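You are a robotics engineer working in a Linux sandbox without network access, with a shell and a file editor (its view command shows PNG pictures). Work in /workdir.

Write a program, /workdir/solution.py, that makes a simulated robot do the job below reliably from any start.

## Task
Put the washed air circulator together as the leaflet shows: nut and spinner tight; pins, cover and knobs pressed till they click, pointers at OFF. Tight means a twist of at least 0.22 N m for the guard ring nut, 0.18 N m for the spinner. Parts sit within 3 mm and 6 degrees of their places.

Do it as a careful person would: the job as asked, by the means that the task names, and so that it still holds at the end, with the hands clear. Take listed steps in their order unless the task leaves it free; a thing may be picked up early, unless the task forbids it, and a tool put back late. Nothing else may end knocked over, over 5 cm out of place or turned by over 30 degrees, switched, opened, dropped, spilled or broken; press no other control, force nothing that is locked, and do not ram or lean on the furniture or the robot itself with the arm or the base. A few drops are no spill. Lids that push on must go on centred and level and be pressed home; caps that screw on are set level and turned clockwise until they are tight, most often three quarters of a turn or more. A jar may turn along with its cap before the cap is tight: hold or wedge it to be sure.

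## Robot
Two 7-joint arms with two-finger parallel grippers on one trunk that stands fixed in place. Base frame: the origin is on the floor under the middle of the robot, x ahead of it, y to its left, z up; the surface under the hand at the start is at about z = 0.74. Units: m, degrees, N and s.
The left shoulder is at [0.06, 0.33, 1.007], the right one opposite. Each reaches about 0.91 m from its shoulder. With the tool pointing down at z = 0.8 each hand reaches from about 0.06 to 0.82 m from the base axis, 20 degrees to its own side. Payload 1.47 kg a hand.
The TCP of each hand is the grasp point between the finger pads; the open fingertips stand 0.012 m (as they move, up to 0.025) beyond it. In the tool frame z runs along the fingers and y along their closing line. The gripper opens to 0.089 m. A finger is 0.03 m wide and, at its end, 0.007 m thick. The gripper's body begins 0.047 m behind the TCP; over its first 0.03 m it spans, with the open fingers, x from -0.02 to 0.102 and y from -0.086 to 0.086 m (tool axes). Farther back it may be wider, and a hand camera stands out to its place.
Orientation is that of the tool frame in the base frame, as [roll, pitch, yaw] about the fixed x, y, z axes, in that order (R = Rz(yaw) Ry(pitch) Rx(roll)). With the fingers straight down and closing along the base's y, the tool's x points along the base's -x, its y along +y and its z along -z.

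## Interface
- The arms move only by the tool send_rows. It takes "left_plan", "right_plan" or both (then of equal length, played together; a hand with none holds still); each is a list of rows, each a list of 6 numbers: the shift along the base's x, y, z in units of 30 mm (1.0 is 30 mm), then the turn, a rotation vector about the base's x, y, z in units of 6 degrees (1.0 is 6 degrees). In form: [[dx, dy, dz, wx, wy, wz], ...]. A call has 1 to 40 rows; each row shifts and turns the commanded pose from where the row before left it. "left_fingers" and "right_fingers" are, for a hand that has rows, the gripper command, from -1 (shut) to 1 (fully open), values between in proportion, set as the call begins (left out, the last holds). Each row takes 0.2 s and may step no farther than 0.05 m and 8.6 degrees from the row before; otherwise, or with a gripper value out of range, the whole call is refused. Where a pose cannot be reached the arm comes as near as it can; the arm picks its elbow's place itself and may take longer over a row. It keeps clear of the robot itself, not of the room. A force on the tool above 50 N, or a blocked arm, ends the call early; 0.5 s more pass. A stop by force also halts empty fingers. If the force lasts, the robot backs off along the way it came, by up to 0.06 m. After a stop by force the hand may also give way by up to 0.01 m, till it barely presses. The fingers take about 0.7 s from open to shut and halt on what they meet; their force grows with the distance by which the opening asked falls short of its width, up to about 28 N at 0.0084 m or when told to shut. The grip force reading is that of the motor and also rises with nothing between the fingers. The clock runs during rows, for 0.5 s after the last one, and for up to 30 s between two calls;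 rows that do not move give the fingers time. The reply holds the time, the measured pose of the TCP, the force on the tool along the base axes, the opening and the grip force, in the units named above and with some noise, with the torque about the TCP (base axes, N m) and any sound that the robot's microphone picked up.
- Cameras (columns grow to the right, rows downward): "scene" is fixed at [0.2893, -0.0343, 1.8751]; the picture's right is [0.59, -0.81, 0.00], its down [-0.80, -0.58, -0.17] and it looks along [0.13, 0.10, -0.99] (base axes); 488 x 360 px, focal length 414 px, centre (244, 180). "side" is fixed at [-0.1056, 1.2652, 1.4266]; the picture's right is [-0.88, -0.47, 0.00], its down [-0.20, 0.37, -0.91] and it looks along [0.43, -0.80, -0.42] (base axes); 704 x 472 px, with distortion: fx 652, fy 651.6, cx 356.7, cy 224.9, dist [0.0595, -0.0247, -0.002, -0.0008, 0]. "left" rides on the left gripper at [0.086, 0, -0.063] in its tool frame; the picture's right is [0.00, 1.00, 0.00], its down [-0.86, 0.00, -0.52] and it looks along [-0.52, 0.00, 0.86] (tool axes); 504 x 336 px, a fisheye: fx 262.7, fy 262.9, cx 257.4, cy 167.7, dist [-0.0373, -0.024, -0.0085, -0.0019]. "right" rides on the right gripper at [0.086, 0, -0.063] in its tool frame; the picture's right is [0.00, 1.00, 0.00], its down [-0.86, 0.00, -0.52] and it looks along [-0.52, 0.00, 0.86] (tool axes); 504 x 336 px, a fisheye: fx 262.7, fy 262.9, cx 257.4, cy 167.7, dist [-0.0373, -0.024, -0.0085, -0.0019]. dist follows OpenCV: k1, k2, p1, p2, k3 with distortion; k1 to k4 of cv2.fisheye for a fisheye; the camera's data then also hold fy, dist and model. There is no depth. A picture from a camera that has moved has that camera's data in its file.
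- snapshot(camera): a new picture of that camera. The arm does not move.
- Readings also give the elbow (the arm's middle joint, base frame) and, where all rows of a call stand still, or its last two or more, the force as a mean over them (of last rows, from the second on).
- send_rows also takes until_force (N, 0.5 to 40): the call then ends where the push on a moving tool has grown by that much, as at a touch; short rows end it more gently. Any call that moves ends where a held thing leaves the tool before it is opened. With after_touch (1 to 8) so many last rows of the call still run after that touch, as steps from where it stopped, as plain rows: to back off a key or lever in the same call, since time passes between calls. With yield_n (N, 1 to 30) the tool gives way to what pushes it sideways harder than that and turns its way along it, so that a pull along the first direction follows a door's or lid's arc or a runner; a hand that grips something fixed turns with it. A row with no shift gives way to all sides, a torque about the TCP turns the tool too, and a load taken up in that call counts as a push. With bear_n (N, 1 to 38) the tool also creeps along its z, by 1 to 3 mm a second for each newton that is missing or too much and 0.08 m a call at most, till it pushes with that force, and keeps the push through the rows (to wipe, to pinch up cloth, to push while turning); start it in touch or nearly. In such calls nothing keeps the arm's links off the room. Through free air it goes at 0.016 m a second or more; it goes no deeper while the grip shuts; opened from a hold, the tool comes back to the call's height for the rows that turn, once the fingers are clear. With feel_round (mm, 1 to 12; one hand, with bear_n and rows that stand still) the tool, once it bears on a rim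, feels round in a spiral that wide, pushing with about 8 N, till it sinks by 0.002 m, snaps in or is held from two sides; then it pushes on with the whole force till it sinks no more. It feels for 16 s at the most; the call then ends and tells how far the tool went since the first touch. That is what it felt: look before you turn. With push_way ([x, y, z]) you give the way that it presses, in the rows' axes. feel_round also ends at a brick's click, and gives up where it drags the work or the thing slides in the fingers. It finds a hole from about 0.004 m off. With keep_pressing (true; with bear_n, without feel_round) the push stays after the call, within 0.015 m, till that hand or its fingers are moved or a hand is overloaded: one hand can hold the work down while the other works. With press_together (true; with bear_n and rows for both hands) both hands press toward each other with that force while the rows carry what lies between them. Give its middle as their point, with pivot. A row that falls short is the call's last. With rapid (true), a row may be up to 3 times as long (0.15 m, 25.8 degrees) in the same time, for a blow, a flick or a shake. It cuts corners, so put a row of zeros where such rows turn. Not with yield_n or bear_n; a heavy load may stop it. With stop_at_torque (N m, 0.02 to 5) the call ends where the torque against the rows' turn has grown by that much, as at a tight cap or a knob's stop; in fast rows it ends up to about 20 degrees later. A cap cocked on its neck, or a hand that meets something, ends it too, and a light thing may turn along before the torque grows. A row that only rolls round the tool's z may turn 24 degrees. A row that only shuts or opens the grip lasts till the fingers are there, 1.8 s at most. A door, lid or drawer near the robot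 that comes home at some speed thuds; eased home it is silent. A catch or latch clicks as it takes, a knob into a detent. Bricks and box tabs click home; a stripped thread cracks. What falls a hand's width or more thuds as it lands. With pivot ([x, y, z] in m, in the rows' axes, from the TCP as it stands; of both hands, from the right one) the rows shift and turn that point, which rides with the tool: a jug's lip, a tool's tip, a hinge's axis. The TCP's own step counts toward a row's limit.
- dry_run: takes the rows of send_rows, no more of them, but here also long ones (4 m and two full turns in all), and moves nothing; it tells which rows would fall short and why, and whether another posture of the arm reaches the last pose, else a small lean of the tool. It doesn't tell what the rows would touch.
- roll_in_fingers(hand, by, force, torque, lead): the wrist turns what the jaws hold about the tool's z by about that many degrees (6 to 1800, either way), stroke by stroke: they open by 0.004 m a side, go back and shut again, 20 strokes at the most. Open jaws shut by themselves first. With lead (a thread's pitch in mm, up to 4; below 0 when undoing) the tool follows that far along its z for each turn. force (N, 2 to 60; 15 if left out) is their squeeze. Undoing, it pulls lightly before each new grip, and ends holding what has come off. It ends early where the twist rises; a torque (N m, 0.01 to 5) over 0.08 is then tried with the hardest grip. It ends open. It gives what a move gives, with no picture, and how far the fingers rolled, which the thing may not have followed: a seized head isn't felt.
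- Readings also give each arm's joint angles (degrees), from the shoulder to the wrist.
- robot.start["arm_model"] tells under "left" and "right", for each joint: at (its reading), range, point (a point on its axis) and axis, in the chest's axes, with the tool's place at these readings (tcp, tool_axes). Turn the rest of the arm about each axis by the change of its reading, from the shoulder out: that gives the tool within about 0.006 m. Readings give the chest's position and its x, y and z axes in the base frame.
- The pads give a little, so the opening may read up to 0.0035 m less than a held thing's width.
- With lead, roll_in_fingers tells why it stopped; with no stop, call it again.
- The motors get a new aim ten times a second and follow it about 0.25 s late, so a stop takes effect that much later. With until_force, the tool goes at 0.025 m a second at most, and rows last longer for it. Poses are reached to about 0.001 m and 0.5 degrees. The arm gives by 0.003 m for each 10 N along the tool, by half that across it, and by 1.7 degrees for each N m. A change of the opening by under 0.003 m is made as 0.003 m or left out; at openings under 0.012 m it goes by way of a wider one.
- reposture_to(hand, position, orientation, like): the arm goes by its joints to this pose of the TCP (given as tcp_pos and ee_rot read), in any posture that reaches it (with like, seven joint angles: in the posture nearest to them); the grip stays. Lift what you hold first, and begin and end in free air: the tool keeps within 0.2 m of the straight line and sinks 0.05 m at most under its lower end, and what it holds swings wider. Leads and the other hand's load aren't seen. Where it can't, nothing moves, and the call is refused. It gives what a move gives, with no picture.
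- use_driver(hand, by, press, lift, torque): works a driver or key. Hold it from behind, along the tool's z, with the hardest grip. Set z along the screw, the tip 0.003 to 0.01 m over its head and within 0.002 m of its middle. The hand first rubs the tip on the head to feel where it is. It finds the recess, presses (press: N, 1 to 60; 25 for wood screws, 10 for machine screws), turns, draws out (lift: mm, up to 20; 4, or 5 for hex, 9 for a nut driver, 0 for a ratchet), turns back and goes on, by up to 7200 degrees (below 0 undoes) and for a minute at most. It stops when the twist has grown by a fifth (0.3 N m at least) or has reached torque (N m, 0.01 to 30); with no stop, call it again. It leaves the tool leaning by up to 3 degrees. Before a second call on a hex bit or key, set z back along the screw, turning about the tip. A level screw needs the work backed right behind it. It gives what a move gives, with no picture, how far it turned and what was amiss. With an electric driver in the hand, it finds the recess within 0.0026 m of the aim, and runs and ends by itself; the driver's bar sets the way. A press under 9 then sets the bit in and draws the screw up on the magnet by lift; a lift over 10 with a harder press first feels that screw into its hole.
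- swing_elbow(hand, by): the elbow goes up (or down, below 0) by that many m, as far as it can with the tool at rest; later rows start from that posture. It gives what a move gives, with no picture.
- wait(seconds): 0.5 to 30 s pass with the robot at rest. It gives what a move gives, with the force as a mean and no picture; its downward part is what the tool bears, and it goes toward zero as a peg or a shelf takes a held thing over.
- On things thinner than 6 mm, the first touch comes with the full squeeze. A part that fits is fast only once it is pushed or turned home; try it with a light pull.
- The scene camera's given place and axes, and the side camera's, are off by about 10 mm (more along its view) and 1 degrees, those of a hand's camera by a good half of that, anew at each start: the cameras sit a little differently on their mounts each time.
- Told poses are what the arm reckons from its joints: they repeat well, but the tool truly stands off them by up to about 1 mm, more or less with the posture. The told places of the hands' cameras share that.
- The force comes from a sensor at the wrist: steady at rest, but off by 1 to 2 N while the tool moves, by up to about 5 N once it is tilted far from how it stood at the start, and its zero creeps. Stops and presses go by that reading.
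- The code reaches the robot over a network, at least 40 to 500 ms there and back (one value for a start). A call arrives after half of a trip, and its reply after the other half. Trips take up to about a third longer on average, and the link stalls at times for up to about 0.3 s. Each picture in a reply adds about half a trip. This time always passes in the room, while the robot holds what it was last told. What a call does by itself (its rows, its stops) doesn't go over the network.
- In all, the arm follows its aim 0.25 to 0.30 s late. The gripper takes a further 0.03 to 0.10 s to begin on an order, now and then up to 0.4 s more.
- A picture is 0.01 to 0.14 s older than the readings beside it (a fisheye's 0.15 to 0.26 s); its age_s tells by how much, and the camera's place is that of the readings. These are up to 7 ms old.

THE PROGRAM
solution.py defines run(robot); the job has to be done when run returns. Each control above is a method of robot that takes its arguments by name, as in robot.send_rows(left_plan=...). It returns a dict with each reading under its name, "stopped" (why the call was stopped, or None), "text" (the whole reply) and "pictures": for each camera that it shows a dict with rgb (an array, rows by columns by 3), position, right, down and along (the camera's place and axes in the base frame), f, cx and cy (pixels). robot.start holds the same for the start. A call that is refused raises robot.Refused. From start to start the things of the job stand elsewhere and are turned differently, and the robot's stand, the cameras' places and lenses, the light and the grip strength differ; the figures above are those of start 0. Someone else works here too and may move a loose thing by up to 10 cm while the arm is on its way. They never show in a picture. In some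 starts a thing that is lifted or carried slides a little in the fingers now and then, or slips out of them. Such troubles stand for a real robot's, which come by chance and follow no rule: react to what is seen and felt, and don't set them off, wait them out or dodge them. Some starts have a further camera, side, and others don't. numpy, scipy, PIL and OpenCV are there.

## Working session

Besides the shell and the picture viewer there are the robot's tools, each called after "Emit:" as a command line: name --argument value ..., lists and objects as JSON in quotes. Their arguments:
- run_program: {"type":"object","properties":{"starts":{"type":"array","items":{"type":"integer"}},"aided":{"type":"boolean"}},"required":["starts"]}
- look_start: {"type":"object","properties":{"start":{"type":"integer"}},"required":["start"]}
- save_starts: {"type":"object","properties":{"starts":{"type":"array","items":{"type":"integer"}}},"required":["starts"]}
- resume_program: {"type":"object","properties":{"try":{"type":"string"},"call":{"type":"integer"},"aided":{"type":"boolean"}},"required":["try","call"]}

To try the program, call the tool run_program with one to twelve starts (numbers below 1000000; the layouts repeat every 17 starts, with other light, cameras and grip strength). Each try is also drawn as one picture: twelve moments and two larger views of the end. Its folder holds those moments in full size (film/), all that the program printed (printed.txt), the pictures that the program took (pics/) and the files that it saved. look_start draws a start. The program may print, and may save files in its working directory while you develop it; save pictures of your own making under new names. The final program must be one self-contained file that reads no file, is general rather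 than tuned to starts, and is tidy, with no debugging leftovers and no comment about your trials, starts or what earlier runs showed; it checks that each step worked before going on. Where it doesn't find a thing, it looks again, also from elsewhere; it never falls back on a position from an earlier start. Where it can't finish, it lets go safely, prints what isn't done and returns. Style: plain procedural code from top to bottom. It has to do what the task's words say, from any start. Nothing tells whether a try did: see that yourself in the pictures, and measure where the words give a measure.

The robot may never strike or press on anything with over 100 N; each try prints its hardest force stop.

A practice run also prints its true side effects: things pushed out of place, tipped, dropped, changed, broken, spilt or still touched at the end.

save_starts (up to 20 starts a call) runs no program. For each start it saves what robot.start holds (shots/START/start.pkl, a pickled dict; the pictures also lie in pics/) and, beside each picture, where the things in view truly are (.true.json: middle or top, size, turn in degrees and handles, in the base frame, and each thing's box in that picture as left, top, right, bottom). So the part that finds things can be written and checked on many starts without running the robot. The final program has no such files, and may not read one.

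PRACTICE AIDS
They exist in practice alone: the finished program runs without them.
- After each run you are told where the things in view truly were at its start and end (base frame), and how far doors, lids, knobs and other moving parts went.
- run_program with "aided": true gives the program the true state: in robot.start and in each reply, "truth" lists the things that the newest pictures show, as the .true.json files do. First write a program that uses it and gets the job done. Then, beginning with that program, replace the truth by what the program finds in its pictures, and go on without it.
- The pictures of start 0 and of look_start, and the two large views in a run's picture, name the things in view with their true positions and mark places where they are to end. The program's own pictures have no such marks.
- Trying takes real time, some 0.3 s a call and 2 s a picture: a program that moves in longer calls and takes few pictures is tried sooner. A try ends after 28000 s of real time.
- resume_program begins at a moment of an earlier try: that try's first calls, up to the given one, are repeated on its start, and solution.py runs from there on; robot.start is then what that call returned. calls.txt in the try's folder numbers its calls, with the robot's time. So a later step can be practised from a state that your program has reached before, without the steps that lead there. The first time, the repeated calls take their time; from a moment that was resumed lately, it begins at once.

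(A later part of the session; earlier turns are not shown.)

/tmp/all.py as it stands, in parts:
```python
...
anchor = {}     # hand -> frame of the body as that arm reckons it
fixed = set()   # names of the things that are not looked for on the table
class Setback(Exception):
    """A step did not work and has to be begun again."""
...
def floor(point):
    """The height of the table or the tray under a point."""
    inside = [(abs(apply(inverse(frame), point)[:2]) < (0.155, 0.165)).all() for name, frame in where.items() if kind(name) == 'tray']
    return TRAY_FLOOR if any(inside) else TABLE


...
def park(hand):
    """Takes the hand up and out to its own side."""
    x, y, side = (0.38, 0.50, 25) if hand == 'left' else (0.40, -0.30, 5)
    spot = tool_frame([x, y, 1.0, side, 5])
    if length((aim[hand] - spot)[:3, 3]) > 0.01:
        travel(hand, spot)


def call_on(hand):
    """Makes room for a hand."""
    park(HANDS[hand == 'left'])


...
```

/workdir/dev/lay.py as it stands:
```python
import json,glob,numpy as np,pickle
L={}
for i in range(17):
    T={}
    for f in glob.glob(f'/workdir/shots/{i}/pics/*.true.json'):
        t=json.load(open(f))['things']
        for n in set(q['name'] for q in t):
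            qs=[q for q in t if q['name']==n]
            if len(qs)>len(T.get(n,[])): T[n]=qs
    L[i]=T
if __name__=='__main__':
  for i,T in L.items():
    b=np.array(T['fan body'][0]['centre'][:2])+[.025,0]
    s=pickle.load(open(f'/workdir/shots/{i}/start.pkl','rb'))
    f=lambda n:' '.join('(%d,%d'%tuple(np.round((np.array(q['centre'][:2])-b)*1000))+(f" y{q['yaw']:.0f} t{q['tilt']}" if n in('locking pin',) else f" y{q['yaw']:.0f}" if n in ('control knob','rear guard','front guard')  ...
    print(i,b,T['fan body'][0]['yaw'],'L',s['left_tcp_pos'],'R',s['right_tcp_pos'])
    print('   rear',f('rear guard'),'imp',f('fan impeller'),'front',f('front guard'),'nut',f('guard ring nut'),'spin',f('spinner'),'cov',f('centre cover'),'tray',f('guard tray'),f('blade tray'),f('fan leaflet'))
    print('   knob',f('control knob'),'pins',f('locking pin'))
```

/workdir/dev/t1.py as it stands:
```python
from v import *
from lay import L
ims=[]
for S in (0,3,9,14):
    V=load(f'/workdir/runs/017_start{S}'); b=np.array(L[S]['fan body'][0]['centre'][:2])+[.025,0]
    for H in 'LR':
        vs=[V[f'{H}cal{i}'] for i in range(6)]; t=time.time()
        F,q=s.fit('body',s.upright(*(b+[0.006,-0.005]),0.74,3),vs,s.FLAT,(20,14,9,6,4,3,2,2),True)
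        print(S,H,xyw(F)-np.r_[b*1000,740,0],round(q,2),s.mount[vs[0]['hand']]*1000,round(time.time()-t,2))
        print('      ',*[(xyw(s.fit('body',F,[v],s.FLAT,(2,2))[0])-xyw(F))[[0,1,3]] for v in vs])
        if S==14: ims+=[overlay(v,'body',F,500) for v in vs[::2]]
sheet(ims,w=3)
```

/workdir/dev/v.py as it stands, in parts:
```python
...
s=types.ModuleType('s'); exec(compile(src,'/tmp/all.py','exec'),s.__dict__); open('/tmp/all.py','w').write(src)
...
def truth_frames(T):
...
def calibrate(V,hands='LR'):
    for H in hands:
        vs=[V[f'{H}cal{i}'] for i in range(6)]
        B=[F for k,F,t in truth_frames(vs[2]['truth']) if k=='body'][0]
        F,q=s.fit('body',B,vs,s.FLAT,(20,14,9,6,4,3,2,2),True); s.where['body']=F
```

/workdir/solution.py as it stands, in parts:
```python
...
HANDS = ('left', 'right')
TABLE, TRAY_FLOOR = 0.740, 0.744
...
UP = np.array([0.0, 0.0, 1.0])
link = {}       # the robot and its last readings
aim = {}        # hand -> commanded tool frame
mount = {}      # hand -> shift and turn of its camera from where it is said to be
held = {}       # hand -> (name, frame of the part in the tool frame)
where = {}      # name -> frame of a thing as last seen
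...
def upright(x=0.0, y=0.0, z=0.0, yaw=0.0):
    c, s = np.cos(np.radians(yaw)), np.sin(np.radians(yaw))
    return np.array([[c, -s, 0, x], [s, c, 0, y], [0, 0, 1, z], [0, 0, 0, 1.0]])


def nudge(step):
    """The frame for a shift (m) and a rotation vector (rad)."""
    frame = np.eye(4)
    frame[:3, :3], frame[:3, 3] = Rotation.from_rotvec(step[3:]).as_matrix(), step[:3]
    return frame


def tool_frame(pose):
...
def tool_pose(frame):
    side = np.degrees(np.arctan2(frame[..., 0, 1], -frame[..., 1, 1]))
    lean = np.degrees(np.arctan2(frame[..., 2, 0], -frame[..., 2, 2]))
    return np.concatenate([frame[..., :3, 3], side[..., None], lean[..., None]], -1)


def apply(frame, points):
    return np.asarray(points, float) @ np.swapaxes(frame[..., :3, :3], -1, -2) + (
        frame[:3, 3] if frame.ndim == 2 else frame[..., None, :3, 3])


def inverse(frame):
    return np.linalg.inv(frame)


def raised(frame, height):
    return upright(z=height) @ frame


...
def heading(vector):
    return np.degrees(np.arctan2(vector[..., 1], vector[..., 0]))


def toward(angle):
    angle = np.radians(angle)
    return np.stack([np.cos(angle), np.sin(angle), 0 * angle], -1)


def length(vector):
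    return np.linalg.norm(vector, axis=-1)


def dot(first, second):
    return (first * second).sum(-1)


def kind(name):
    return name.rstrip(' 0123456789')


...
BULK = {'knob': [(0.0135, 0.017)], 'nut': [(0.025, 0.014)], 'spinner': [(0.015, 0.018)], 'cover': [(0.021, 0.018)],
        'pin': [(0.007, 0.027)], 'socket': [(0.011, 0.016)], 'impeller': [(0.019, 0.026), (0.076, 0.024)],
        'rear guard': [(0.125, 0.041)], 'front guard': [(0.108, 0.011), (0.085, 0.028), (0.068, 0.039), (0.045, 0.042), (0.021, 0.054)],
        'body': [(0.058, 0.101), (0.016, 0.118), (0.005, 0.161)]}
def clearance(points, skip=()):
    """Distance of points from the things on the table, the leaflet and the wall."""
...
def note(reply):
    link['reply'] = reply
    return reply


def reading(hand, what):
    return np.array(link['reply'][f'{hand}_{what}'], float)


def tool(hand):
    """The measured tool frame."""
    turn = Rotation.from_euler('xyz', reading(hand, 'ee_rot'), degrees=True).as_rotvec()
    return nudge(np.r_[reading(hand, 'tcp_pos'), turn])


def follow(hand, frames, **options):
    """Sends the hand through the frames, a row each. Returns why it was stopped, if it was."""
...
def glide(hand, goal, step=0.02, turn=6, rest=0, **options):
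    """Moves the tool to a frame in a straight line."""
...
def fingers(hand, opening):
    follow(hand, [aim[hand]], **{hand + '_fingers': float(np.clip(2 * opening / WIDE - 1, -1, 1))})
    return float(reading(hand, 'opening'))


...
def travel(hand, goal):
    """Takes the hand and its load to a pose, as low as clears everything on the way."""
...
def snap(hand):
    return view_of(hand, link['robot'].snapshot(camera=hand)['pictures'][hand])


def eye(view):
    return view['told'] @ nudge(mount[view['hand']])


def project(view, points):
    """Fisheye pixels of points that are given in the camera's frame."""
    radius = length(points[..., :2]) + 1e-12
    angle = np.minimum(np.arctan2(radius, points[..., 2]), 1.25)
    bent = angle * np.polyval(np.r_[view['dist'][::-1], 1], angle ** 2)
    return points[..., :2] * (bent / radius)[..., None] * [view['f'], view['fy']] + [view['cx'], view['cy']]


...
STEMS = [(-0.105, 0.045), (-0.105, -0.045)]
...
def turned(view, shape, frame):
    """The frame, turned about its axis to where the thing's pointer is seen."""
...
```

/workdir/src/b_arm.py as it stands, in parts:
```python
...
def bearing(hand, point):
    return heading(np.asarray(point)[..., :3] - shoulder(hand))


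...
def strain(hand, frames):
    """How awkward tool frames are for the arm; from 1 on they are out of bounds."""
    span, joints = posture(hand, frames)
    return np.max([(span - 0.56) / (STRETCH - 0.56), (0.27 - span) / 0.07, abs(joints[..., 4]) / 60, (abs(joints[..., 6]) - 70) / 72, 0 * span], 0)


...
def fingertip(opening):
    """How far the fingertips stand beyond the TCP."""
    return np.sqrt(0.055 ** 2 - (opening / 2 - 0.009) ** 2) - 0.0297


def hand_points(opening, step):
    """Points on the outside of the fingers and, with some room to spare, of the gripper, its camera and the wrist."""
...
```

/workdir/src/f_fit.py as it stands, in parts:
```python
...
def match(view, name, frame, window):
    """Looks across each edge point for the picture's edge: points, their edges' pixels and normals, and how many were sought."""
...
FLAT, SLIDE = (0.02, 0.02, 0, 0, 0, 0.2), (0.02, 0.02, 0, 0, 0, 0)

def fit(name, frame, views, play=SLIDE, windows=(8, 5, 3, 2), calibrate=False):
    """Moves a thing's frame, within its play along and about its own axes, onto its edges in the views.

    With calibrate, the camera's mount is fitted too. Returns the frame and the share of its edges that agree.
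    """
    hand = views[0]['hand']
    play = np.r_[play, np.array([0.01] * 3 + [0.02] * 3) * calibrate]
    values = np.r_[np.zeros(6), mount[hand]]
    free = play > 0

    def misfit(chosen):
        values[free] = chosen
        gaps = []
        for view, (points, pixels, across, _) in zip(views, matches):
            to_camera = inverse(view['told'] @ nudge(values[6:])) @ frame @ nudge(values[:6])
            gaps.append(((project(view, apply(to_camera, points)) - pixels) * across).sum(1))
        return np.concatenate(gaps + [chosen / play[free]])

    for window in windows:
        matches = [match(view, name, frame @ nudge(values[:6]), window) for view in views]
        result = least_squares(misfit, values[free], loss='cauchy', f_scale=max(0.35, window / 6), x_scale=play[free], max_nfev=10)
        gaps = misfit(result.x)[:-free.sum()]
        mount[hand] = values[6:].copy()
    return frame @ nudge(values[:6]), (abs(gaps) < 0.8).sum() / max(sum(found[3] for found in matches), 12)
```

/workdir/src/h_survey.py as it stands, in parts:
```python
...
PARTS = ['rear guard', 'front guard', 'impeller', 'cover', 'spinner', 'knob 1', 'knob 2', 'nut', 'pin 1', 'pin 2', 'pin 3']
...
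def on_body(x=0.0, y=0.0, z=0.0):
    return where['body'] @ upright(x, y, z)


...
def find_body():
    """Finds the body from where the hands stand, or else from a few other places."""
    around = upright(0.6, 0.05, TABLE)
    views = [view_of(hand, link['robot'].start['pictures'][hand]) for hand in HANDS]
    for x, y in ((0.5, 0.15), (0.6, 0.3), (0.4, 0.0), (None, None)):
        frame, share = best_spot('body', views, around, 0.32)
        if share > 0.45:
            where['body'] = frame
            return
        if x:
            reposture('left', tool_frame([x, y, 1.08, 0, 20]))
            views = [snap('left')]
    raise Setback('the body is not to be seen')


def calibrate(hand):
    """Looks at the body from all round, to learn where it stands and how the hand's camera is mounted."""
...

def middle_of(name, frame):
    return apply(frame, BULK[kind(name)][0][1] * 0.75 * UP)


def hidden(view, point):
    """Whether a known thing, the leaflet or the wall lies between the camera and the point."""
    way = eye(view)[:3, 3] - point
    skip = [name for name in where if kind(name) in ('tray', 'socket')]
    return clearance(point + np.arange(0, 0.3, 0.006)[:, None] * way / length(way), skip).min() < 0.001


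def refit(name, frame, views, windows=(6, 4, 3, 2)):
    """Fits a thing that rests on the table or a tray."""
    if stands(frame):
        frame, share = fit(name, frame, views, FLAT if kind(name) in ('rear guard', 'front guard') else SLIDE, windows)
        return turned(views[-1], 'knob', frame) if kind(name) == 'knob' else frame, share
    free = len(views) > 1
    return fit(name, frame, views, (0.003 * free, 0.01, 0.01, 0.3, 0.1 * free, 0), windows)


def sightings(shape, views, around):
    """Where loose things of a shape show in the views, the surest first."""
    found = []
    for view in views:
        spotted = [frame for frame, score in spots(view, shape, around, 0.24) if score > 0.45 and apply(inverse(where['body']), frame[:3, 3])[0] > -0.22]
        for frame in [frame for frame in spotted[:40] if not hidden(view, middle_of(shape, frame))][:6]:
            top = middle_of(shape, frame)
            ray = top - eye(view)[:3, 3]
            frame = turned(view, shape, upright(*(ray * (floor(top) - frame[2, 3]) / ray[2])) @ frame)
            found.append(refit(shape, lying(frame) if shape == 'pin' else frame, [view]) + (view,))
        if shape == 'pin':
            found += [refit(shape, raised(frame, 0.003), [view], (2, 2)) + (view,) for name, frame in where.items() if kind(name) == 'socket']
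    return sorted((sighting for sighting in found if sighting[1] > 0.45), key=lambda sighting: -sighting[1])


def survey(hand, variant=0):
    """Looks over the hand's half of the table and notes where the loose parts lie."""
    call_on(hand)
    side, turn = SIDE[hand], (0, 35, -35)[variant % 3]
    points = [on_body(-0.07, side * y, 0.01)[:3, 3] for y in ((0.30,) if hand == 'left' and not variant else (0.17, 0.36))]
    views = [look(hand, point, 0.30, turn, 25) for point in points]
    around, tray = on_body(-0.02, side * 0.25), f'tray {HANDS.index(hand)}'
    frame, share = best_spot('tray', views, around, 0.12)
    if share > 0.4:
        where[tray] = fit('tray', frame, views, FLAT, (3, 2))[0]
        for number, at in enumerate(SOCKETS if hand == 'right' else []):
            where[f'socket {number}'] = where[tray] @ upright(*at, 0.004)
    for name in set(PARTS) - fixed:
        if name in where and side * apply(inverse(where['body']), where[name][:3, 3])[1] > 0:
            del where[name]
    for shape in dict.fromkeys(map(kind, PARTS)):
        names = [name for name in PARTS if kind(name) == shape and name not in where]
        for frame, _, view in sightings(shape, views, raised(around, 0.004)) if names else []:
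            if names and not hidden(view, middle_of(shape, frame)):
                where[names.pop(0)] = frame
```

```bash
cd /workdir; python - <<'E'
p='src/h_survey.py'; t=open(p).read()
a=t.index("def middle_of"); b=t.index("def refit")
t=t[:a]+'''def hidden(view, shape, frame):
    """Whether a part at this frame would be inside or behind a known thing, the leaflet or the wall."""
    middle = apply(frame, BULK[shape][0][1] * 0.75 * UP)
    way = eye(view)[:3, 3] - middle
    line = middle + np.arange(0, 0.3, 0.006)[:, None] * way / length(way)
    skip = [name for name in where if kind(name) in ('tray', 'socket')]
    return clearance(np.vstack([line, np.r_[middle[:2], TRAY_FLOOR + 0.002]]), skip).min() < 0.001


'''+t[b:]
t=t.replace("if not hidden(view, middle_of(shape, frame))][:6]:","if not hidden(view, shape, frame)][:6]:")
t=t.replace("""            top = middle_of(shape, frame)
            ray = top - eye(view)[:3, 3]
            frame = turned(view, shape, upright(*(ray * (floor(top) - frame[2, 3]) / ray[2])) @ frame)""","""            ray = frame[:3, 3] - eye(view)[:3, 3]
            frame = turned(view, shape, upright(*(ray * (floor(frame[:3, 3]) - frame[2, 3]) / ray[2])) @ frame)""")
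t=t.replace("not hidden(view, middle_of(shape, frame)):","not hidden(view, shape, frame):")
t=t.replace("share > 0.45:\n            where['body']","share > 0.42:\n            where['body']")
open(p,'w').write(t)
p='src/b_arm.py'; t=open(p).read()
t=t.replace("(0.27 - span) / 0.07","(0.27 - span) / 0.11")
open(p,'w').write(t)
p='src/f_fit.py'; t=open(p).read()
a=t.index("def fit(")
t=t[:a]+'''def fit(name, frame, views, play=SLIDE, windows=(8, 5, 3, 2), about=None, calibrate=False):
    """Moves a thing's frame onto its edges in the views, within its play along and about the axes of `about`.

    With calibrate, the camera's mount is fitted too. Returns the frame and the share of its edges that agree.
    """
    hand, about = views[0]['hand'], frame if about is None else about
    local = inverse(about) @ frame
    play = np.r_[play, np.array([0.01] * 3 + [0.02] * 3) * calibrate]
    values = np.r_[np.zeros(6), mount[hand]]
    free = play > 0

    def misfit(chosen):
        values[free] = chosen
        gaps = []
        for view, (points, pixels, across, _) in zip(views, matches):
            to_camera = inverse(view['told'] @ nudge(values[6:])) @ about @ nudge(values[:6]) @ local
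            gaps.append(dot(project(view, apply(to_camera, points)) - pixels, across))
        return np.concatenate(gaps + [chosen / play[free]])

    for window in windows:
        matches = [match(view, name, about @ nudge(values[:6]) @ local, window) for view in views]
        result = least_squares(misfit, values[free], loss='cauchy', f_scale=max(0.35, window / 6), x_scale=play[free], max_nfev=10)
        gaps = misfit(result.x)[:-free.sum()]
        mount[hand] = values[6:].copy()
    return about @ nudge(values[:6]) @ local, (abs(gaps) < 0.8).sum() / max(sum(found[3] for found in matches), 12)


'''
open(p,'w').write(t)
E
sed -i 's/(20,14,9,6,4,3,2,2),True)/(20,14,9,6,4,3,2,2),calibrate=True)/' dev/v.py dev/t1.py
cat > src/i_handle.py <<'E'
# ---------------------------------------------------------------- taking parts and setting them in

# A part's width in the jaws, their gap on the way down, and how high over its foot their tips end.
GRIPS = {'knob': (0.0268, 0.042, 0.005), 'nut': (0.049, 0.062, 0.002), 'spinner': (0.029, 0.044, 0.004),
         'impeller': (0.038, 0.050, 0.0165), 'cover': (0.042, 0.055, 0.0085), 'pin': (0.014, 0.024, 0.016),
         'rear guard': (0.0075, 0.022, 0.032), 'front guard': (0.0412, 0.056, 0.044)}


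def tips_at(point, side, lean, width, offset):
    """The tool frame with the lowest edge of the fingertips at the point's height, and their `offset` along x over it."""
    frame = tool_frame([0, 0, 0, side, lean])
    tips = apply(frame, [(x, 0, fingertip(width)) for x in (offset, -0.015, 0.015)])
    return upright(*(point - np.r_[tips[0, :2], tips[1:, 2].min()])) @ frame


def upright_grips(shape):
    """Tool frames, in a standing part's frame, that take it from above."""
    width, _, low = GRIPS[shape]
    if shape == 'rear guard':
        return np.array([tips_at(0.086 * toward(at) + low * UP, at + turn, 0, width, 0)
                         for at in (135, 120, 150, 105, 225, 240, 210, 255) for turn in (-90, 90)])
    return np.array([tips_at(low * UP, side, lean, width, np.clip(-lean / 24, -1, 1) * 0.012)
                     for side in range(0, 360, 15) for lean in (0, 8, 16, 24, 32, 40, -12)])


def crowding(frames, opening, skip):
    """How closely the open hand comes to things in each tool frame; from 1 on it is too close."""
    return np.maximum(0.005 - clearance(apply(frames, hand_points(opening, 0.005)), skip).min(-1), 0) / 0.005


def burden(*costs):
    return sum(np.where(cost > 1, 5 * cost, cost) for cost in costs)


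def choose(name, grips, seats, gap, hands=HANDS):
    """The cost, hand, grip and seat that are easiest both where the part lies and where it goes."""
    best = (np.inf,)
    crowded = crowding(where[name] @ grips, gap, [name])
    leans = abs(tool_pose(where[name] @ grips)[:, 4])
    for hand in hands:
        costs = burden(strain(hand, where[name] @ grips), crowded) + leans / 100
        for number in np.argsort(costs, kind='stable'):
            if costs[number] >= min(best[0], 8):
                break
            ends = costs[number] + burden(strain(hand, seats @ grips[number]))
            hopeful = np.argsort(ends, kind='stable')[:6]
            if ends[hopeful[0]] < best[0]:
                totals = ends[hopeful] + burden(crowding(seats[hopeful] @ grips[number], gap, [name]))
                if totals.min() < best[0]:
                    best = totals.min(), hand, grips[number], seats[hopeful[totals.argmin()]]
    return best


def all_round(seat):
    return np.array([seat @ upright(yaw=yaw) for yaw in range(0, 360, 15)])


def load(hand):
    """The frame of the part in the hand."""
    return tool(hand) @ held[hand][1]


def settle(hand, frame):
    """Brings the tool to a frame, taking out what it is off by."""
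    aim[hand] = tool(hand)
    if glide(hand, frame, step=0.01, turn=4, rest=1):
        raise Setback(f'the {hand} hand was stopped')


def lower(hand, frame, force, step=0.0015):
    """Feels down to a tool frame; returns how far above it the tool stopped."""
    glide(hand, frame, step=step, until_force=force)
    return (tool(hand) - frame)[2, 3]


def lift(hand, height):
    glide(hand, raised(aim[hand], height), step=0.008)


def regard(hand):
    """Looks how the part sits in the fingers."""
    name, grip = held[hand]
    frame, view = load(hand), snap(hand)
    about = frame @ upright(yaw=heading((inverse(frame) @ tool(hand))[:3, 1]) - 90)
    about[:3, 3] = apply(tool(hand), 0.02 * UP)
    play = (0.004, 0.002, 0.002, 0.03, 0.03, 0.05) if 'guard' in name else (0.004, 0.002, 0, 0, 0, 0)
    frame, share = fit(name, frame, [view], play, (10, 6, 4, 3, 2), about)
    if share < 0.35:
        raise Setback(f'the {kind(name)} does not sit right in the fingers')
    held[hand] = name, inverse(tool(hand)) @ (turned(view, 'knob', frame) if kind(name) == 'knob' else frame)


def pick(hand, name, grip, width, gap):
    """Takes a part, after a last look whether it is still there."""
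    call_on(hand)
    fingers(hand, gap)
    travel(hand, raised(where[name] @ grip, 0.045))
    frame, share = refit(name, where[name], [snap(hand)], (10, 6, 4, 3, 2))
    if share < 0.4 or length((frame - where[name])[:3, 3]) > 0.008:
        raise Setback(f'the {kind(name)} is not where it was')
    where[name] = frame
    settle(hand, raised(frame @ grip, 0.03))
    if lower(hand, frame @ grip, 5, 0.003) > 0.003:
        raise Setback(f'the fingers met something beside the {kind(name)}')
    if abs(fingers(hand, 0) - width) > 0.003:
        raise Setback(f'the fingers did not close on the {kind(name)}')
    held[hand] = name, inverse(tool(hand)) @ frame
    regard(hand)
    lift(hand, 0.03)


def insert(hand, seat, depth, slack=0.002):
    """Lets the held part down onto a seat that it enters by `depth`, feeling round if it catches."""
    name = held[hand][0]
    travel(hand, raised(seat, depth + 0.008) @ inverse(held[hand][1]))
    regard(hand)
    goal = seat @ inverse(held[hand][1])
    settle(hand, raised(goal, depth + 0.003))
    proud = lower(hand, raised(goal, -0.002), 4) - 0.002
    for _ in range(2):
        if proud > slack:
            follow(hand, [aim[hand]] * 3, bear_n=8, feel_round=4, push_way=[0, 0, -1])
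            aim[hand] = tool(hand)
            proud = (aim[hand] - goal)[2, 3]
    if proud > slack:
        raise Setback(f'the {kind(name)} did not go into its place')


def let_go(hand, gap):
    name = held[hand][0]
    where[name] = load(hand)
    del held[hand]
    fingers(hand, gap)
    lift(hand, 0.03)


def press(name, point):
    """Presses straight down on a point with the shut fingertips until the part clicks."""
    options = np.array([tips_at(point, side, lean, 0, -0.0145 * (lean > 0)) for lean in (0, 8, 16, 24, 32) for side in range(0, 360, 15)])
    crowded = crowding(options, 0, [name]) + abs(tool_pose(options)[:, 4]) / 40
    costs = np.array([burden(strain(hand, options)) + crowded for hand in HANDS])
    hand, frame = HANDS[costs.min(1).argmin()], options[costs.min(0).argmin()]
    call_on(hand)
    fingers(hand, 0)
    travel(hand, raised(frame, 0.012))
    settle(hand, raised(frame, 0.005))
    follow(hand, [aim[hand]] * 2)
    idle, clicked = reading(hand, 'mean force'), False
    lower(hand, raised(frame, -0.002), 3)
    for _ in range(25):
        push = reading(hand, 'wrist_force') - idle
        clicked = 'snap' in str(link['reply'].get('heard'))
        if clicked or push[2] > 45:
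            break
        step = np.r_[push[:2], -min(5, 47 - push[2])] / 2500
        follow(hand, [upright(*step) @ aim[hand]] * 2)
    aim[hand] = tool(hand)
    lift(hand, 0.02)
    return clicked


def tighten(name, pitch, low, torque):
    """Turns a part clockwise on the shaft, stroke by stroke, until it resists with that torque."""
    hand, (width, gap, _) = 'left', GRIPS[name]
    call_on(hand)
    point = anchor[hand][:3, 3] + low * UP
    for lean, swing in ((0, 132), (5, 70), (8, 60), (12, 50), (16, 45), (22, 40)):
        start = tips_at(point, bearing(hand, point) + swing, lean, width, -0.0005 * lean)
        turns = np.linspace(0, -2 * swing, int(swing / (6 if lean == 0 else 4)) + 2)
        stroke = np.array([about_axis(point, turn, pitch) @ start for turn in turns])
        if strain(hand, stroke).max() < 0.95:
            break
    fingers(hand, gap)
    travel(hand, raised(start, 0.03))
    if lower(hand, start, 6, 0.003) > 0.002:
        raise Setback(f'the fingers met something beside the {name}')
    for _ in range(int(9 * 180 / swing)):
        settle(hand, start)
        idle = reading(hand, 'torque')[2]
        if abs(fingers(hand, 0) - width) > 0.003:
            raise Setback(f'the fingers did not close on the {name}')
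        twist = 0
        if follow(hand, stroke[1:], stop_at_torque=0.12):
            for _ in range(25):
                follow(hand, [about_axis(point, -1.5, pitch) @ aim[hand]] * 2)
                twist = reading(hand, 'torque')[2] - idle
                if twist > torque or twist < 0.08:
                    break
        fingers(hand, gap)
        if twist > torque:
            aim[hand] = tool(hand)
            return lift(hand, 0.03)
        done = np.argmin([length((frame - aim[hand])[:3, 0]) for frame in stroke])
        follow(hand, stroke[:done + 1][::-1])
    raise Setback(f'the {name} does not get tight')


def about_axis(point, turn, pitch):
    return upright(*point, turn) @ upright(*-point) @ upright(z=pitch * turn / 360)


E
cat > src/k_job.py <<'E'
# ---------------------------------------------------------------- the job

def find(name):
    """Surveys the table until the part shows."""
    for variant in range(6):
        on_left = name in where and apply(inverse(where['body']), where[name][:3, 3])[1] > 0
        survey(HANDS[(not on_left) ^ (variant % 2)], variant // 2)
        if name in where:
            return
    raise Setback(f'the {kind(name)} is not to be seen')


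def install(name, seats, depth, slack=0.002):
    """Takes a part from the table to one of its seats, which are given in the body's frame."""
    width, gap, _ = GRIPS[kind(name)]
    _, hand, grip, seat = choose(name, upright_grips(kind(name)), where['body'] @ seats, gap)
    seat = anchor[hand] @ inverse(where['body']) @ seat
    pick(hand, name, grip, width, gap)
    insert(hand, seat, depth, slack)
    let_go(hand, gap)
    fixed.add(name)
    return hand


def fit_knob(number):
    name, stem = f'knob {number}', STEMS[number - 1]
    find(name)
    install(name, upright(*stem, 0.028)[None], 0.010)
    if not press(name, on_body(*stem, 0.0445)[:3, 3]):
        raise Setback('the knob did not click')


def fit_rear_guard():
    find('rear guard')
    install('rear guard', upright(z=0.100)[None], 0.018)


def fit_nut():
    find('nut')
    install('nut', all_round(upright(z=0.110)), 0.008)
    tighten('nut', 0.0013, 0.109, 0.42)
    where['nut'] = on_body(z=0.103)


def fit_impeller():
    find('impeller')
    install('impeller', all_round(upright(z=0.124)), 0.037)


def fit_spinner():
    find('spinner')
    install('spinner', all_round(upright(z=0.157)), 0.004, 0.0015)
    tighten('spinner', 0.0012, 0.155, 0.33)
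    where['spinner'] = on_body(z=0.150)


def fit_front_guard():
    find('front guard')
    install('front guard', upright(z=0.136)[None], 0.005)


def fit_cover():
    find('cover')
    install('cover', all_round(upright(z=0.184)), 0.006, 0.004)
    if not press('cover', on_body(z=0.202)[:3, 3]):
        raise Setback('the cover did not click')


def run(robot):
    link['robot'] = robot
    note(robot.start)
    fixed.add('body')
    for hand in HANDS:
        aim[hand], mount[hand] = tool(hand), np.zeros(6)
    find_body()
    for hand in HANDS:
        calibrate(hand)
        survey(hand)
    fit_knob(1)
    fit_knob(2)
    fit_rear_guard()
    fit_nut()
    fit_impeller()
    fit_spinner()
    fit_front_guard()
    fit_cover()
    for hand in HANDS:
        park(hand)
E
cat > dev/tail.py <<'E'


# ======================= development log (not part of the program)
import pickle, functools, time, traceback
DEV = dict(log=open('log.txt', 'w'), snaps=[], depth=0, truth=[], calls=0)
np.set_printoptions(precision=1, suppress=True, linewidth=200)
DEV_NAMES={'fan body':'body','rear guard':'rear guard','fan impeller':'impeller','front guard':'front guard','guard ring nut':'nut','spinner':'spinner','centre cover':'cover','locking pin':'pin','control knob':'knob','guard tray':'tray','blade tray':'tray'}
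def dlog(*a):
    print('%6.1f'%link['reply'].get('time_s',0) if 'reply' in link else '', '#%d'%DEV['calls'], ' '*DEV['depth'], *a, file=DEV['log']); DEV['log'].flush()
def dtruth(k,F):
    out=[]
    for t in DEV['truth']:
        if DEV_NAMES.get(t['name'])!=k: continue
        c=np.array(t['centre'],float); h={'body':.161,'rear guard':.041,'front guard':.054,'knob':.0165,'nut':.014,'spinner':.018,'cover':.018,'impeller':.026,'pin':.027,'tray':.02}[k]
        off={'body':0.025,'rear guard':-0.0043,'front guard':0.009,'impeller':-0.0033}.get(k,0)
        mine=apply(F,[-off,0,h/2]); out.append((length(mine-c),'err %s true %s yaw %s/%.0f tilt %s/%.0f'%((mine-c)*1000,t['centre'],t['yaw'],heading(F[:3,2]) if F[2,2]<0.7 else heading(F[:3,0])-90,t['tilt'],np.degrees(np.arccos(np.clip(F[2,2],-1,1))))))
    return min(out)[1] if out else ''
def dpose(F):
    p=tool_pose(F); return '(%.4f %.4f %.4f s%.0f l%.0f)'%tuple(p)
class DevRobot:
    def __init__(s,r): s.r=r; s.start=r.start; s.Refused=r.Refused
    def __getattr__(s,n):
        def f(**kw):
            DEV['calls']+=1
            r=getattr(s.r,n)(**kw)
            if n=='snapshot':
                p=dict(r['pictures'][kw['camera']]); DEV['truth']=r.get('truth') or []
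                p.update(read={k:v for k,v in link['reply'].items() if k not in('pictures','text','truth')},truth=r.get('truth'),hand=kw['camera'],mount={h:m.copy() for h,m in mount.items()},where=dict(where),held=dict(held),call=DEV['calls'],fixed=set(fixed),anchor=dict(anchor))
                p['rgb']=cv2.imencode('.jpg',p['rgb'],[cv2.IMWRITE_JPEG_QUALITY,97,cv2.IMWRITE_JPEG_SAMPLING_FACTOR,cv2.IMWRITE_JPEG_SAMPLING_FACTOR_444])[1]
                with open('snaps.pks','ab') as g: pickle.dump(p,g)
                return r
            h=kw.get('hand') or ('left' if 'left_plan' in kw else 'right'); old=link['reply']; link['reply']=r
            ex={k:v for k,v in r.items() if k not in('stopped','text','time_s','chest position','chest axes','truth','pictures','stops so far') and not k.startswith(('left','right','stopped in'))}
            opts={k:v for k,v in kw.items() if not k.endswith('_plan') and k not in('hand','position','orientation','like')}
            dlog('.',n[:4],h[0],len(kw.get(h+'_plan',[])),opts or '',dpose(tool(h)),'F',r.get(h+'_mean force',r[h+'_wrist_force']),'Tz',r[h+'_torque'][2],'o',r[h+'_opening'],'q3 %.0f q7 %.0f'%tuple(r[h+'_joint angles'][i] for i in(2,6)),(r['stopped'] or '')[:150],ex or '')
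            link['reply']=old
            return r
        return f
def dwrap(n,after=None):
    f=globals().get(n)
    if f is None: return
    @functools.wraps(f)
    def g(*a,**k):
        quiet=n in('fit','refit','choose')
        if not quiet: dlog('>',n,*[x for x in a if isinstance(x,(str,int,float))])
        DEV['depth']+=1
        try: r=f(*a,**k)
        except Exception as e: dlog('!',n,repr(e)); raise
        finally: DEV['depth']-=1
        if after: after(r,*a,**k)
        return r
    globals()[n]=g
def dfit(r,name,frame,views,*a,**k):
    if not DEV.get('mute'): dlog('fit',name,'moved',(r[0]-frame)[:3,3]*1000,'share %.2f'%r[1],dtruth(kind(name),r[0]))
def dmute(n):
    f=globals()[n]
    def g(*a,**k):
        DEV['mute']=True
        try: return f(*a,**k)
        finally: DEV['mute']=False
    globals()[n]=g
dmute('sightings'); dmute('best_spot')
dwrap('fit',dfit)
dwrap('choose',lambda r,*a,**k: dlog('choose',a[0],'cost %.2f'%r[0],*([r[1],dpose(where[a[0]]@r[2]),dpose(r[3]@r[2])] if len(r)>1 else [])))
dwrap('survey',lambda r,*a,**k: dlog('  seen',*['%s(%.0f,%.0f)'%(n,*(1000*apply(inverse(where['body']),where[n][:3,3])[:2])) for n in PARTS if n in where and n not in fixed]))
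dwrap('calibrate',lambda r,h: dlog('  mount',mount[h]*1000))
dwrap('regard',lambda r,h: dlog('  in hand',held[h][1][:3,3]*1000,dtruth(kind(held[h][0]),load(h))))
for n in [n for n in list(globals()) if n.startswith('fit_')]+'pick insert let_go press tighten install find recover put_down stand_pin inspect verify nudge_pin'.split(): dwrap(n)
dev_run=run
def run(robot):
    try: dev_run(DevRobot(robot))
    except Exception as e:
        dlog(traceback.format_exc()); print(repr(e))
E
cat > dev/mk.sh <<'E'
cd /workdir; cat src/[a-z]_*.py dev/tail.py $@ > solution.py; python -c "import ast;ast.parse(open('solution.py').read())"
E
cat > dev/t9.py <<'E'
from v import *
from lay import L
def setup(S):
    s.link['robot']=types.SimpleNamespace(start=pickle.load(open(f'/workdir/shots/{S}/start.pkl','rb'))); s.note(s.link['robot'].start); s.where.clear(); s.fixed.clear()
    T=[t for ts in L[S].values() for t in ts]; cnt={}
    for k,F,t in truth_frames(T):
        if k=='tray': n='tray %d'%(t['name']=='guard tray')
        elif k in('knob','pin'): cnt[k]=cnt.get(k,0)+1; n=f'{k} {cnt[k]}'
        else: n=k
        s.where[n]=F
    for i,a in enumerate(s.SOCKETS): s.where[f'socket {i}']=s.where['tray 1']@s.upright(*a,0.004)
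def pp(F): return '(%.3f %.3f %.3f s%.0f l%.0f)'%tuple(s.tool_pose(F))
if __name__=='__main__':
  for S in map(int,sys.argv[1:]):
    setup(S); print('layout',S)
    for n,seats in (('knob 1',s.upright(*s.STEMS[0],0.028)[None]),('knob 2',s.upright(*s.STEMS[1],0.028)[None]),('rear guard',s.upright(z=0.1)[None]),('nut',s.all_round(s.upright(z=.11))),('impeller',s.all_round(s.upright(z=.124))),('spinner',s.all_round(s.upright(z=.157))),('front guard',s.upright(z=.136)[None]),('cover',s.all_round(s.upright(z=.184)))):
        t=time.time(); k=s.kind(n); r=s.choose(n,s.upright_grips(k),s.where['body']@seats,s.GRIPS[k][1])
        if len(r)<2: print('  ',n,'NONE'); continue
        c,h,g,seat=r; A,B=s.where[n]@g,seat@g
        print('  ',n.ljust(12),'%.2f'%c,h.ljust(5),pp(A),pp(B),'strain %.2f %.2f'%(s.strain(h,A),s.strain(h,B)),'crowd',s.crowding(np.array([A,B]),s.GRIPS[k][1],[n]),'%.1fs'%(time.time()-t)); s.where[n]=seat
E
cd dev; python t9.py 0 1 3 14
```

```text
layout 0
   knob 1       0.99 right (0.346 -0.001 0.777 s90 l-12) (0.365 0.184 0.801 s90 l-12) strain 0.17 0.13 crowd [0.56 0.  ] 0.1s
   knob 2       0.47 right (0.312 -0.109 0.776 s14 l8) (0.365 0.095 0.800 s60 l8) strain 0.35 0.01 crowd [0.03 0.  ] 0.1s
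   rear guard   0.01 left  (0.412 0.426 0.801 s-45 l0) (0.409 0.079 0.897 s-45 l0) strain 0.01 0.00 crowd [0. 0.] 0.0s
   nut          0.02 left  (0.545 -0.030 0.769 s-45 l0) (0.470 0.140 0.875 s-75 l0) strain 0.01 0.01 crowd [0. 0.] 0.1s
   impeller     0.18 left  (0.368 0.341 0.787 s0 l-12) (0.469 0.140 0.907 s-15 l-12) strain 0.03 0.03 crowd [0. 0.] 0.1s
   spinner      0.03 left  (0.463 -0.045 0.773 s-5 l0) (0.470 0.140 0.926 s-75 l0) strain 0.02 0.01 crowd [0. 0.] 0.1s
   front guard  0.21 right (0.493 -0.203 0.814 s30 l8) (0.471 0.140 0.946 s30 l8) strain 0.08 0.05 crowd [0. 0.] 0.1s
   cover        0.03 left  (0.398 -0.030 0.776 s-15 l0) (0.470 0.140 0.956 s-90 l0) strain 0.02 0.01 crowd [0. 0.] 0.1s
layout 1
   knob 1       0.04 left  (0.438 0.007 0.770 s-48 l0) (0.515 0.135 0.798 s-60 l0) strain 0.02 0.01 crowd [0. 0.] 0.1s
   knob 2       0.01 right (0.477 -0.145 0.774 s-30 l0) (0.515 0.045 0.798 s-30 l0) strain 0.00 0.01 crowd [0. 0.] 0.1s
   rear guard   0.02 left  (0.565 0.362 0.801 s-30 l0) (0.577 0.016 0.897 s-30 l0) strain 0.01 0.01 crowd [0. 0.] 0.0s
   nut          0.40 right (0.696 -0.080 0.772 s15 l16) (0.621 0.091 0.878 s30 l16) strain 0.05 0.10 crowd [0.09 0.  ] 0.1s
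   impeller     0.02 left  (0.505 0.290 0.785 s-60 l0) (0.620 0.090 0.905 s45 l0) strain 0.01 0.01 crowd [0. 0.] 0.1s
   spinner      0.22 left  (0.608 -0.100 0.776 s-36 l16) (0.621 0.090 0.929 s-30 l16) strain 0.02 0.05 crowd [0. 0.] 0.1s
   front guard  0.59 right (0.643 -0.253 0.815 s15 l16) (0.621 0.090 0.947 s15 l16) strain 0.08 0.35 crowd [0. 0.] 0.1s
   cover        0.14 left  (0.538 -0.058 0.776 s-83 l0) (0.620 0.090 0.956 s0 l0) strain 0.01 0.11 crowd [0.02 0.  ] 0.1s
layout 3
   knob 1       1.19 left  (0.611 0.003 0.777 s-89 l-12) (0.612 0.191 0.801 s-120 l-12) strain 0.45 0.29 crowd [0.34 0.  ] 0.1s
   knob 2       0.70 right (0.550 -0.106 0.777 s-2 l16) (0.613 0.100 0.801 s30 l16) strain 0.39 0.08 crowd [0.08 0.  ] 0.1s
   rear guard   0.08 left  (0.662 0.548 0.801 s45 l0) (0.656 0.206 0.897 s45 l0) strain 0.07 0.00 crowd [0. 0.] 0.0s
   nut          1.32 right (0.787 -0.026 0.773 s15 l40) (0.712 0.142 0.879 s30 l40) strain 0.53 0.39 crowd [0. 0.] 0.1s
   impeller     0.20 left  (0.620 0.341 0.788 s0 l16) (0.718 0.145 0.908 s-15 l16) strain 0.03 0.01 crowd [0. 0.] 0.1s
   spinner      0.57 left  (0.708 -0.054 0.777 s-35 l24) (0.718 0.145 0.930 s-15 l24) strain 0.32 0.01 crowd [0. 0.] 0.1s
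   front guard  1.03 right (0.732 -0.200 0.816 s15 l40) (0.711 0.143 0.948 s15 l40) strain 0.03 0.60 crowd [0. 0.] 0.1s
   cover        0.30 left  (0.653 -0.067 0.781 s-37 l24) (0.718 0.145 0.961 s-15 l24) strain 0.05 0.01 crowd [0. 0.] 0.1s
layout 14
   knob 1       0.61 left  (0.549 -0.007 0.773 s-60 l-12) (0.615 0.135 0.801 s-135 l-12) strain 0.09 0.40 crowd [0. 0.] 0.1s
   knob 2       0.57 right (0.601 -0.163 0.774 s95 l0) (0.615 0.045 0.798 s-30 l0) strain 0.11 0.46 crowd [0. 0.] 0.1s
   rear guard   0.09 left  (0.662 0.498 0.801 s45 l0) (0.659 0.151 0.897 s45 l0) strain 0.01 0.08 crowd [0. 0.] 0.0s
   nut          0.57 right (0.790 -0.081 0.773 s15 l40) (0.715 0.087 0.879 s30 l40) strain 0.04 0.12 crowd [0. 0.] 0.1s
   impeller     0.35 left  (0.620 0.291 0.789 s0 l24) (0.721 0.090 0.909 s-15 l24) strain 0.03 0.08 crowd [0. 0.] 0.1s
   spinner      0.48 right (0.729 -0.093 0.777 s11 l40) (0.714 0.087 0.930 s30 l40) strain 0.00 0.07 crowd [0. 0.] 0.1s
   front guard  0.90 right (0.736 -0.255 0.816 s15 l40) (0.714 0.088 0.948 s15 l40) strain 0.01 0.49 crowd [0. 0.] 0.1s
   cover        0.86 left  (0.645 -0.058 0.781 s-68 l24) (0.721 0.090 0.961 s-15 l24) strain 0.48 0.03 crowd [0.1 0. ] 0.1s
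```

```bash
cd /workdir; python - <<'E'
p='src/i_handle.py'; t=open(p).read()
t=t.replace("return sum(np.where(cost > 1, 5 * cost, cost) for cost in costs)","return sum(np.where(cost > 1, 5 * cost, cost ** 2) for cost in costs)")
t=t.replace("crowded) + leans / 100","crowded) + leans / 60")
t=t.replace("for lean in (0, 8, 16, 24, 32, 40, -12)])","for lean in (0, 8, 16, 24, 32, 40)])")
open(p,'w').write(t)
E
cd dev; python t9.py 3 8| cut -c1-150; sh mk.sh
```

```text
layout 3
   knob 1       0.82 left  (0.611 0.001 0.777 s-74 l16) (0.612 0.189 0.801 s-105 l16) strain 0.32 0.57 crowd [0.36 0.  ] 0.2s
   knob 2       0.40 left  (0.549 -0.106 0.776 s-92 l8) (0.612 0.100 0.800 s-60 l8) strain 0.14 0.14 crowd [0.48 0.  ] 0.1s
   rear guard   0.00 left  (0.648 0.530 0.801 s60 l0) (0.643 0.188 0.897 s60 l0) strain 0.01 0.07 crowd [0. 0.] 0.0s
   nut          1.10 right (0.787 -0.026 0.773 s15 l40) (0.712 0.142 0.879 s30 l40) strain 0.53 0.39 crowd [0. 0.] 0.1s
   impeller     0.27 left  (0.620 0.341 0.788 s0 l16) (0.718 0.145 0.908 s-15 l16) strain 0.03 0.01 crowd [0. 0.] 0.2s
   spinner      0.50 left  (0.708 -0.054 0.777 s-35 l24) (0.718 0.145 0.930 s-15 l24) strain 0.32 0.01 crowd [0. 0.] 0.1s
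   front guard  1.03 right (0.732 -0.200 0.816 s15 l40) (0.711 0.143 0.948 s15 l40) strain 0.03 0.60 crowd [0. 0.] 0.1s
   cover        0.30 left  (0.653 -0.067 0.780 s-37 l16) (0.718 0.145 0.960 s-15 l16) strain 0.16 0.11 crowd [0. 0.] 0.1s
layout 8
   knob 1       0.38 right (0.297 0.056 0.770 s119 l0) (0.365 0.185 0.798 s-45 l0) strain 0.01 0.49 crowd [0.   0.38] 0.1s
   knob 2       0.00 right (0.327 -0.095 0.774 s75 l0) (0.365 0.095 0.798 s75 l0) strain 0.01 0.01 crowd [0. 0.] 0.1s
   rear guard   0.00 left  (0.412 0.426 0.801 s-45 l0) (0.409 0.079 0.897 s-45 l0) strain 0.01 0.00 crowd [0. 0.] 0.0s
   nut          0.00 left  (0.545 -0.030 0.769 s-45 l0) (0.470 0.140 0.875 s-75 l0) strain 0.01 0.01 crowd [0. 0.] 0.1s
   impeller     0.10 left  (0.369 0.341 0.785 s-15 l0) (0.470 0.140 0.905 s-90 l0) strain 0.32 0.01 crowd [0. 0.] 0.2s
   spinner      0.00 left  (0.431 -0.058 0.773 s-86 l0) (0.470 0.140 0.926 s-15 l0) strain 0.01 0.01 crowd [0. 0.] 0.2s
   front guard  0.06 right (0.492 -0.203 0.812 s60 l0) (0.470 0.140 0.944 s60 l0) strain 0.02 0.24 crowd [0. 0.] 0.1s
   cover        0.00 left  (0.378 -0.010 0.776 s-91 l0) (0.470 0.140 0.956 s30 l0) strain 0.02 0.01 crowd [0. 0.] 0.1s
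```

Emit:
run_program --starts '[0,1,3,14]' --aided true

```text
start 0: the program ran to its end; ended at 97 s after 57 calls; force stops 0; side effects: none; picture: runs/019_start0/film.png
truly, at the start (base frame, m): fan body middle [0.445, 0.14, 0.82], turned -90.0 degrees; rear guard middle [0.477, 0.487, 0.764], turned -90.0 degrees; fan impeller middle [0.369, 0.341, 0.757], turned -90.0 degrees; front guard middle [0.483, -0.203, 0.771], turned -90.0 degrees; guard ring nut middle [0.545, -0.03, 0.751], turned -90.0 degrees; spinner middle [0.463, -0.045, 0.753], turned -95.0 degrees; centre cover middle [0.398, -0.03, 0.753], turned -90.0 degrees; locking pin middle [0.293, -0.158, 0.753], turned 59.0 degrees; locking pin middle [0.322, -0.234, 0.751], turned -13.0 degrees; locking pin middle [0.342, -0.276, 0.751], turned -55.0 degrees; control knob middle [0.346, 0.0, 0.752], turned -90.0 degrees; control knob middle [0.312, -0.109, 0.752], turned -136.0 degrees; guard tray middle [0.44, -0.145, 0.75], turned -90.0 degrees; fan leaflet middle [0.705, -0.01, 0.873], turned -90.0 degrees; blade tray middle [0.44, 0.425, 0.746], turned -90.0 degrees
truly, at the end (base frame, m): fan body middle [0.445, 0.14, 0.82], turned -90.0 degrees; rear guard middle [0.477, 0.487, 0.764], turned -90.0 degrees; fan impeller middle [0.369, 0.341, 0.757], turned -90.0 degrees; front guard middle [0.483, -0.203, 0.771], turned -90.0 degrees; guard ring nut middle [0.545, -0.03, 0.751], turned -90.0 degrees; spinner middle [0.463, -0.045, 0.753], turned -95.0 degrees; centre cover middle [0.398, -0.03, 0.753], turned -90.0 degrees; locking pin middle [0.293, -0.158, 0.753], turned 59.0 degrees; locking pin middle [0.322, -0.234, 0.751], turned -13.0 degrees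; locking pin middle [0.342, -0.276, 0.751], turned -55.0 degrees; control knob middle [0.346, 0.0, 0.752], turned -90.0 degrees; control knob middle [0.312, -0.109, 0.752], turned -136.0 degrees; guard tray middle [0.44, -0.145, 0.75], turned -90.0 degrees; blade tray middle [0.44, 0.425, 0.746], turned -90.0 degrees; fan leaflet middle [0.705, -0.01, 0.873], turned -90.0 degrees
Setback('the right arm was stopped on its way: stopped (right hand): the arm was blocked (forearm on something outside); the commanded pose is now the measured one')

start 1: the program ran to its end; ended at 122 s after 73 calls; force stops 0; side effects: ac speed is still touched; picture: runs/019_start1/film.png
truly, at the start (base frame, m): fan body middle [0.595, 0.09, 0.82], turned -90.0 degrees; rear guard middle [0.612, 0.436, 0.764], turned -90.0 degrees; fan impeller middle [0.505, 0.29, 0.757], turned -90.0 degrees; front guard middle [0.633, -0.253, 0.771], turned -90.0 degrees; guard ring nut middle [0.695, -0.08, 0.751], turned -90.0 degrees; spinner middle [0.607, -0.1, 0.753], turned 174.0 degrees; centre cover middle [0.538, -0.058, 0.753], turned -173.0 degrees; locking pin middle [0.47, -0.215, 0.76], turned -90.0 degrees; locking pin middle [0.451, -0.287, 0.751], turned -30.0 degrees; locking pin middle [0.501, -0.327, 0.751], turned -71.0 degrees; control knob middle [0.438, 0.007, 0.748], turned -78.0 degrees; control knob middle [0.477, -0.145, 0.752], turned -90.0 degrees; guard tray middle [0.59, -0.195, 0.75], turned -90.0 degrees; blade tray middle [0.575, 0.374, 0.746], turned -90.0 degrees
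truly, at the end (base frame, m): fan body middle [0.595, 0.09, 0.82], turned -90.0 degrees; rear guard middle [0.612, 0.436, 0.764], turned -90.0 degrees; fan impeller middle [0.505, 0.29, 0.757], turned -90.0 degrees; front guard middle [0.633, -0.253, 0.771], turned -90.0 degrees; guard ring nut middle [0.695, -0.08, 0.751], turned -90.0 degrees; spinner middle [0.607, -0.1, 0.753], turned 174.0 degrees; centre cover middle [0.538, -0.058, 0.753], turned -173.0 degrees; locking pin middle [0.47, -0.215, 0.76], turned -90.0 degrees; locking pin middle [0.451, -0.287, 0.751], turned -30.0 degrees; locking pin middle [0.501, -0.327, 0.751], turned -71.0 degrees; control knob middle [0.438, 0.006, 0.749], turned -78.0 degrees; control knob middle [0.477, -0.145, 0.752], turned -90.0 degrees; guard tray middle [0.59, -0.195, 0.75], turned -90.0 degrees; blade tray middle [0.575, 0.374, 0.746], turned -90.0 degrees; fan leaflet middle [0.871, -0.055, 0.873], turned -87.0 degrees
Setback('the knob does not sit right in the fingers')

start 3: the program ran to its end; ended at 114 s after 70 calls; force stops 0; side effects: ac timer is still touched; picture: runs/019_start3/film.png
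truly, at the start (base frame, m): fan body middle [0.692, 0.145, 0.82], turned -90.0 degrees; rear guard middle [0.727, 0.487, 0.764], turned -90.0 degrees; fan impeller middle [0.619, 0.341, 0.757], turned -90.0 degrees; front guard middle [0.729, -0.198, 0.771], turned -90.0 degrees; guard ring nut middle [0.792, -0.025, 0.751], turned -90.0 degrees; spinner middle [0.707, -0.054, 0.753], turned 100.0 degrees; centre cover middle [0.652, -0.066, 0.753], turned 173.0 degrees; locking pin middle [0.544, -0.159, 0.751], turned 75.0 degrees; locking pin middle [0.566, -0.205, 0.76], turned -90.0 degrees; locking pin middle [0.546, -0.285, 0.751], turned 92.0 degrees; control knob middle [0.611, 0.002, 0.752], turned -59.0 degrees; control knob middle [0.549, -0.106, 0.752], turned -122.0 degrees; guard tray middle [0.686, -0.14, 0.75], turned -90.0 degrees
truly, at the end (base frame, m): fan body middle [0.692, 0.145, 0.82], turned -90.0 degrees; rear guard middle [0.727, 0.487, 0.764], turned -90.0 degrees; fan impeller middle [0.619, 0.341, 0.757], turned -90.0 degrees; front guard middle [0.732, -0.199, 0.771], turned -90.0 degrees; guard ring nut middle [0.794, -0.026, 0.751], turned -90.0 degrees; spinner middle [0.709, -0.055, 0.753], turned 100.0 degrees; centre cover middle [0.655, -0.067, 0.753], turned 173.0 degrees; locking pin middle [0.55, -0.161, 0.751], turned -10.0 degrees; locking pin middle [0.569, -0.206, 0.76], turned -90.0 degrees; locking pin middle [0.551, -0.285, 0.751], turned 5.0 degrees; control knob middle [0.613, 0.001, 0.752], turned -59.0 degrees; control knob middle [0.552, -0.106, 0.753], turned -121.0 degrees; guard tray middle [0.689, -0.141, 0.75], turned -90.0 degrees; fan leaflet middle [0.955, -0.01, 0.873], turned -90.0 degrees
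Setback('the knob does not sit right in the fingers')

start 14: the program ran to its end; ended at 1013 s after 484 calls; force stops 0; side effects: none; picture: runs/019_start14/film.png
truly, at the start (base frame, m): fan body middle [0.695, 0.09, 0.82], turned -90.0 degrees; rear guard middle [0.727, 0.437, 0.764], turned -90.0 degrees; fan impeller middle [0.619, 0.291, 0.757], turned -90.0 degrees; front guard middle [0.733, -0.253, 0.771], turned -90.0 degrees; guard ring nut middle [0.795, -0.08, 0.751], turned -90.0 degrees; spinner middle [0.736, -0.092, 0.753], turned -4.0 degrees; centre cover middle [0.645, -0.057, 0.753], turned 52.0 degrees; locking pin middle [0.608, -0.222, 0.751], turned -41.0 degrees; locking pin middle [0.604, -0.259, 0.751], turned -62.0 degrees; locking pin middle [0.585, -0.293, 0.751], turned 112.0 degrees; control knob middle [0.549, -0.008, 0.748], turned -15.0 degrees; control knob middle [0.601, -0.163, 0.752], turned 35.0 degrees; guard tray middle [0.69, -0.195, 0.75], turned -90.0 degrees
truly, at the end (base frame, m): fan body middle [0.695, 0.092, 0.82], turned -95.0 degrees; rear guard middle [0.725, 0.089, 0.86], turned -96.0 degrees; fan impeller middle [0.723, 0.09, 0.877], turned -109.0 degrees; front guard middle [0.711, 0.09, 0.903], turned -91.0 degrees; guard ring nut middle [0.72, 0.09, 0.85], turned -85.0 degrees; spinner middle [0.72, 0.09, 0.899], turned -13.0 degrees; centre cover middle [0.72, 0.09, 0.932], turned 112.0 degrees; locking pin middle [0.61, -0.221, 0.751], turned 44.0 degrees; locking pin middle [0.606, -0.258, 0.751], turned 24.0 degrees; locking pin middle [0.587, -0.292, 0.751], turned 26.0 degrees; control knob middle [0.619, 0.144, 0.775], turned -102.0 degrees; control knob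 middle [0.612, 0.054, 0.775], turned -107.0 degrees; guard tray middle [0.69, -0.195, 0.75], turned -90.0 degrees; blade tray middle [0.69, 0.375, 0.746], turned -90.0 degrees
```

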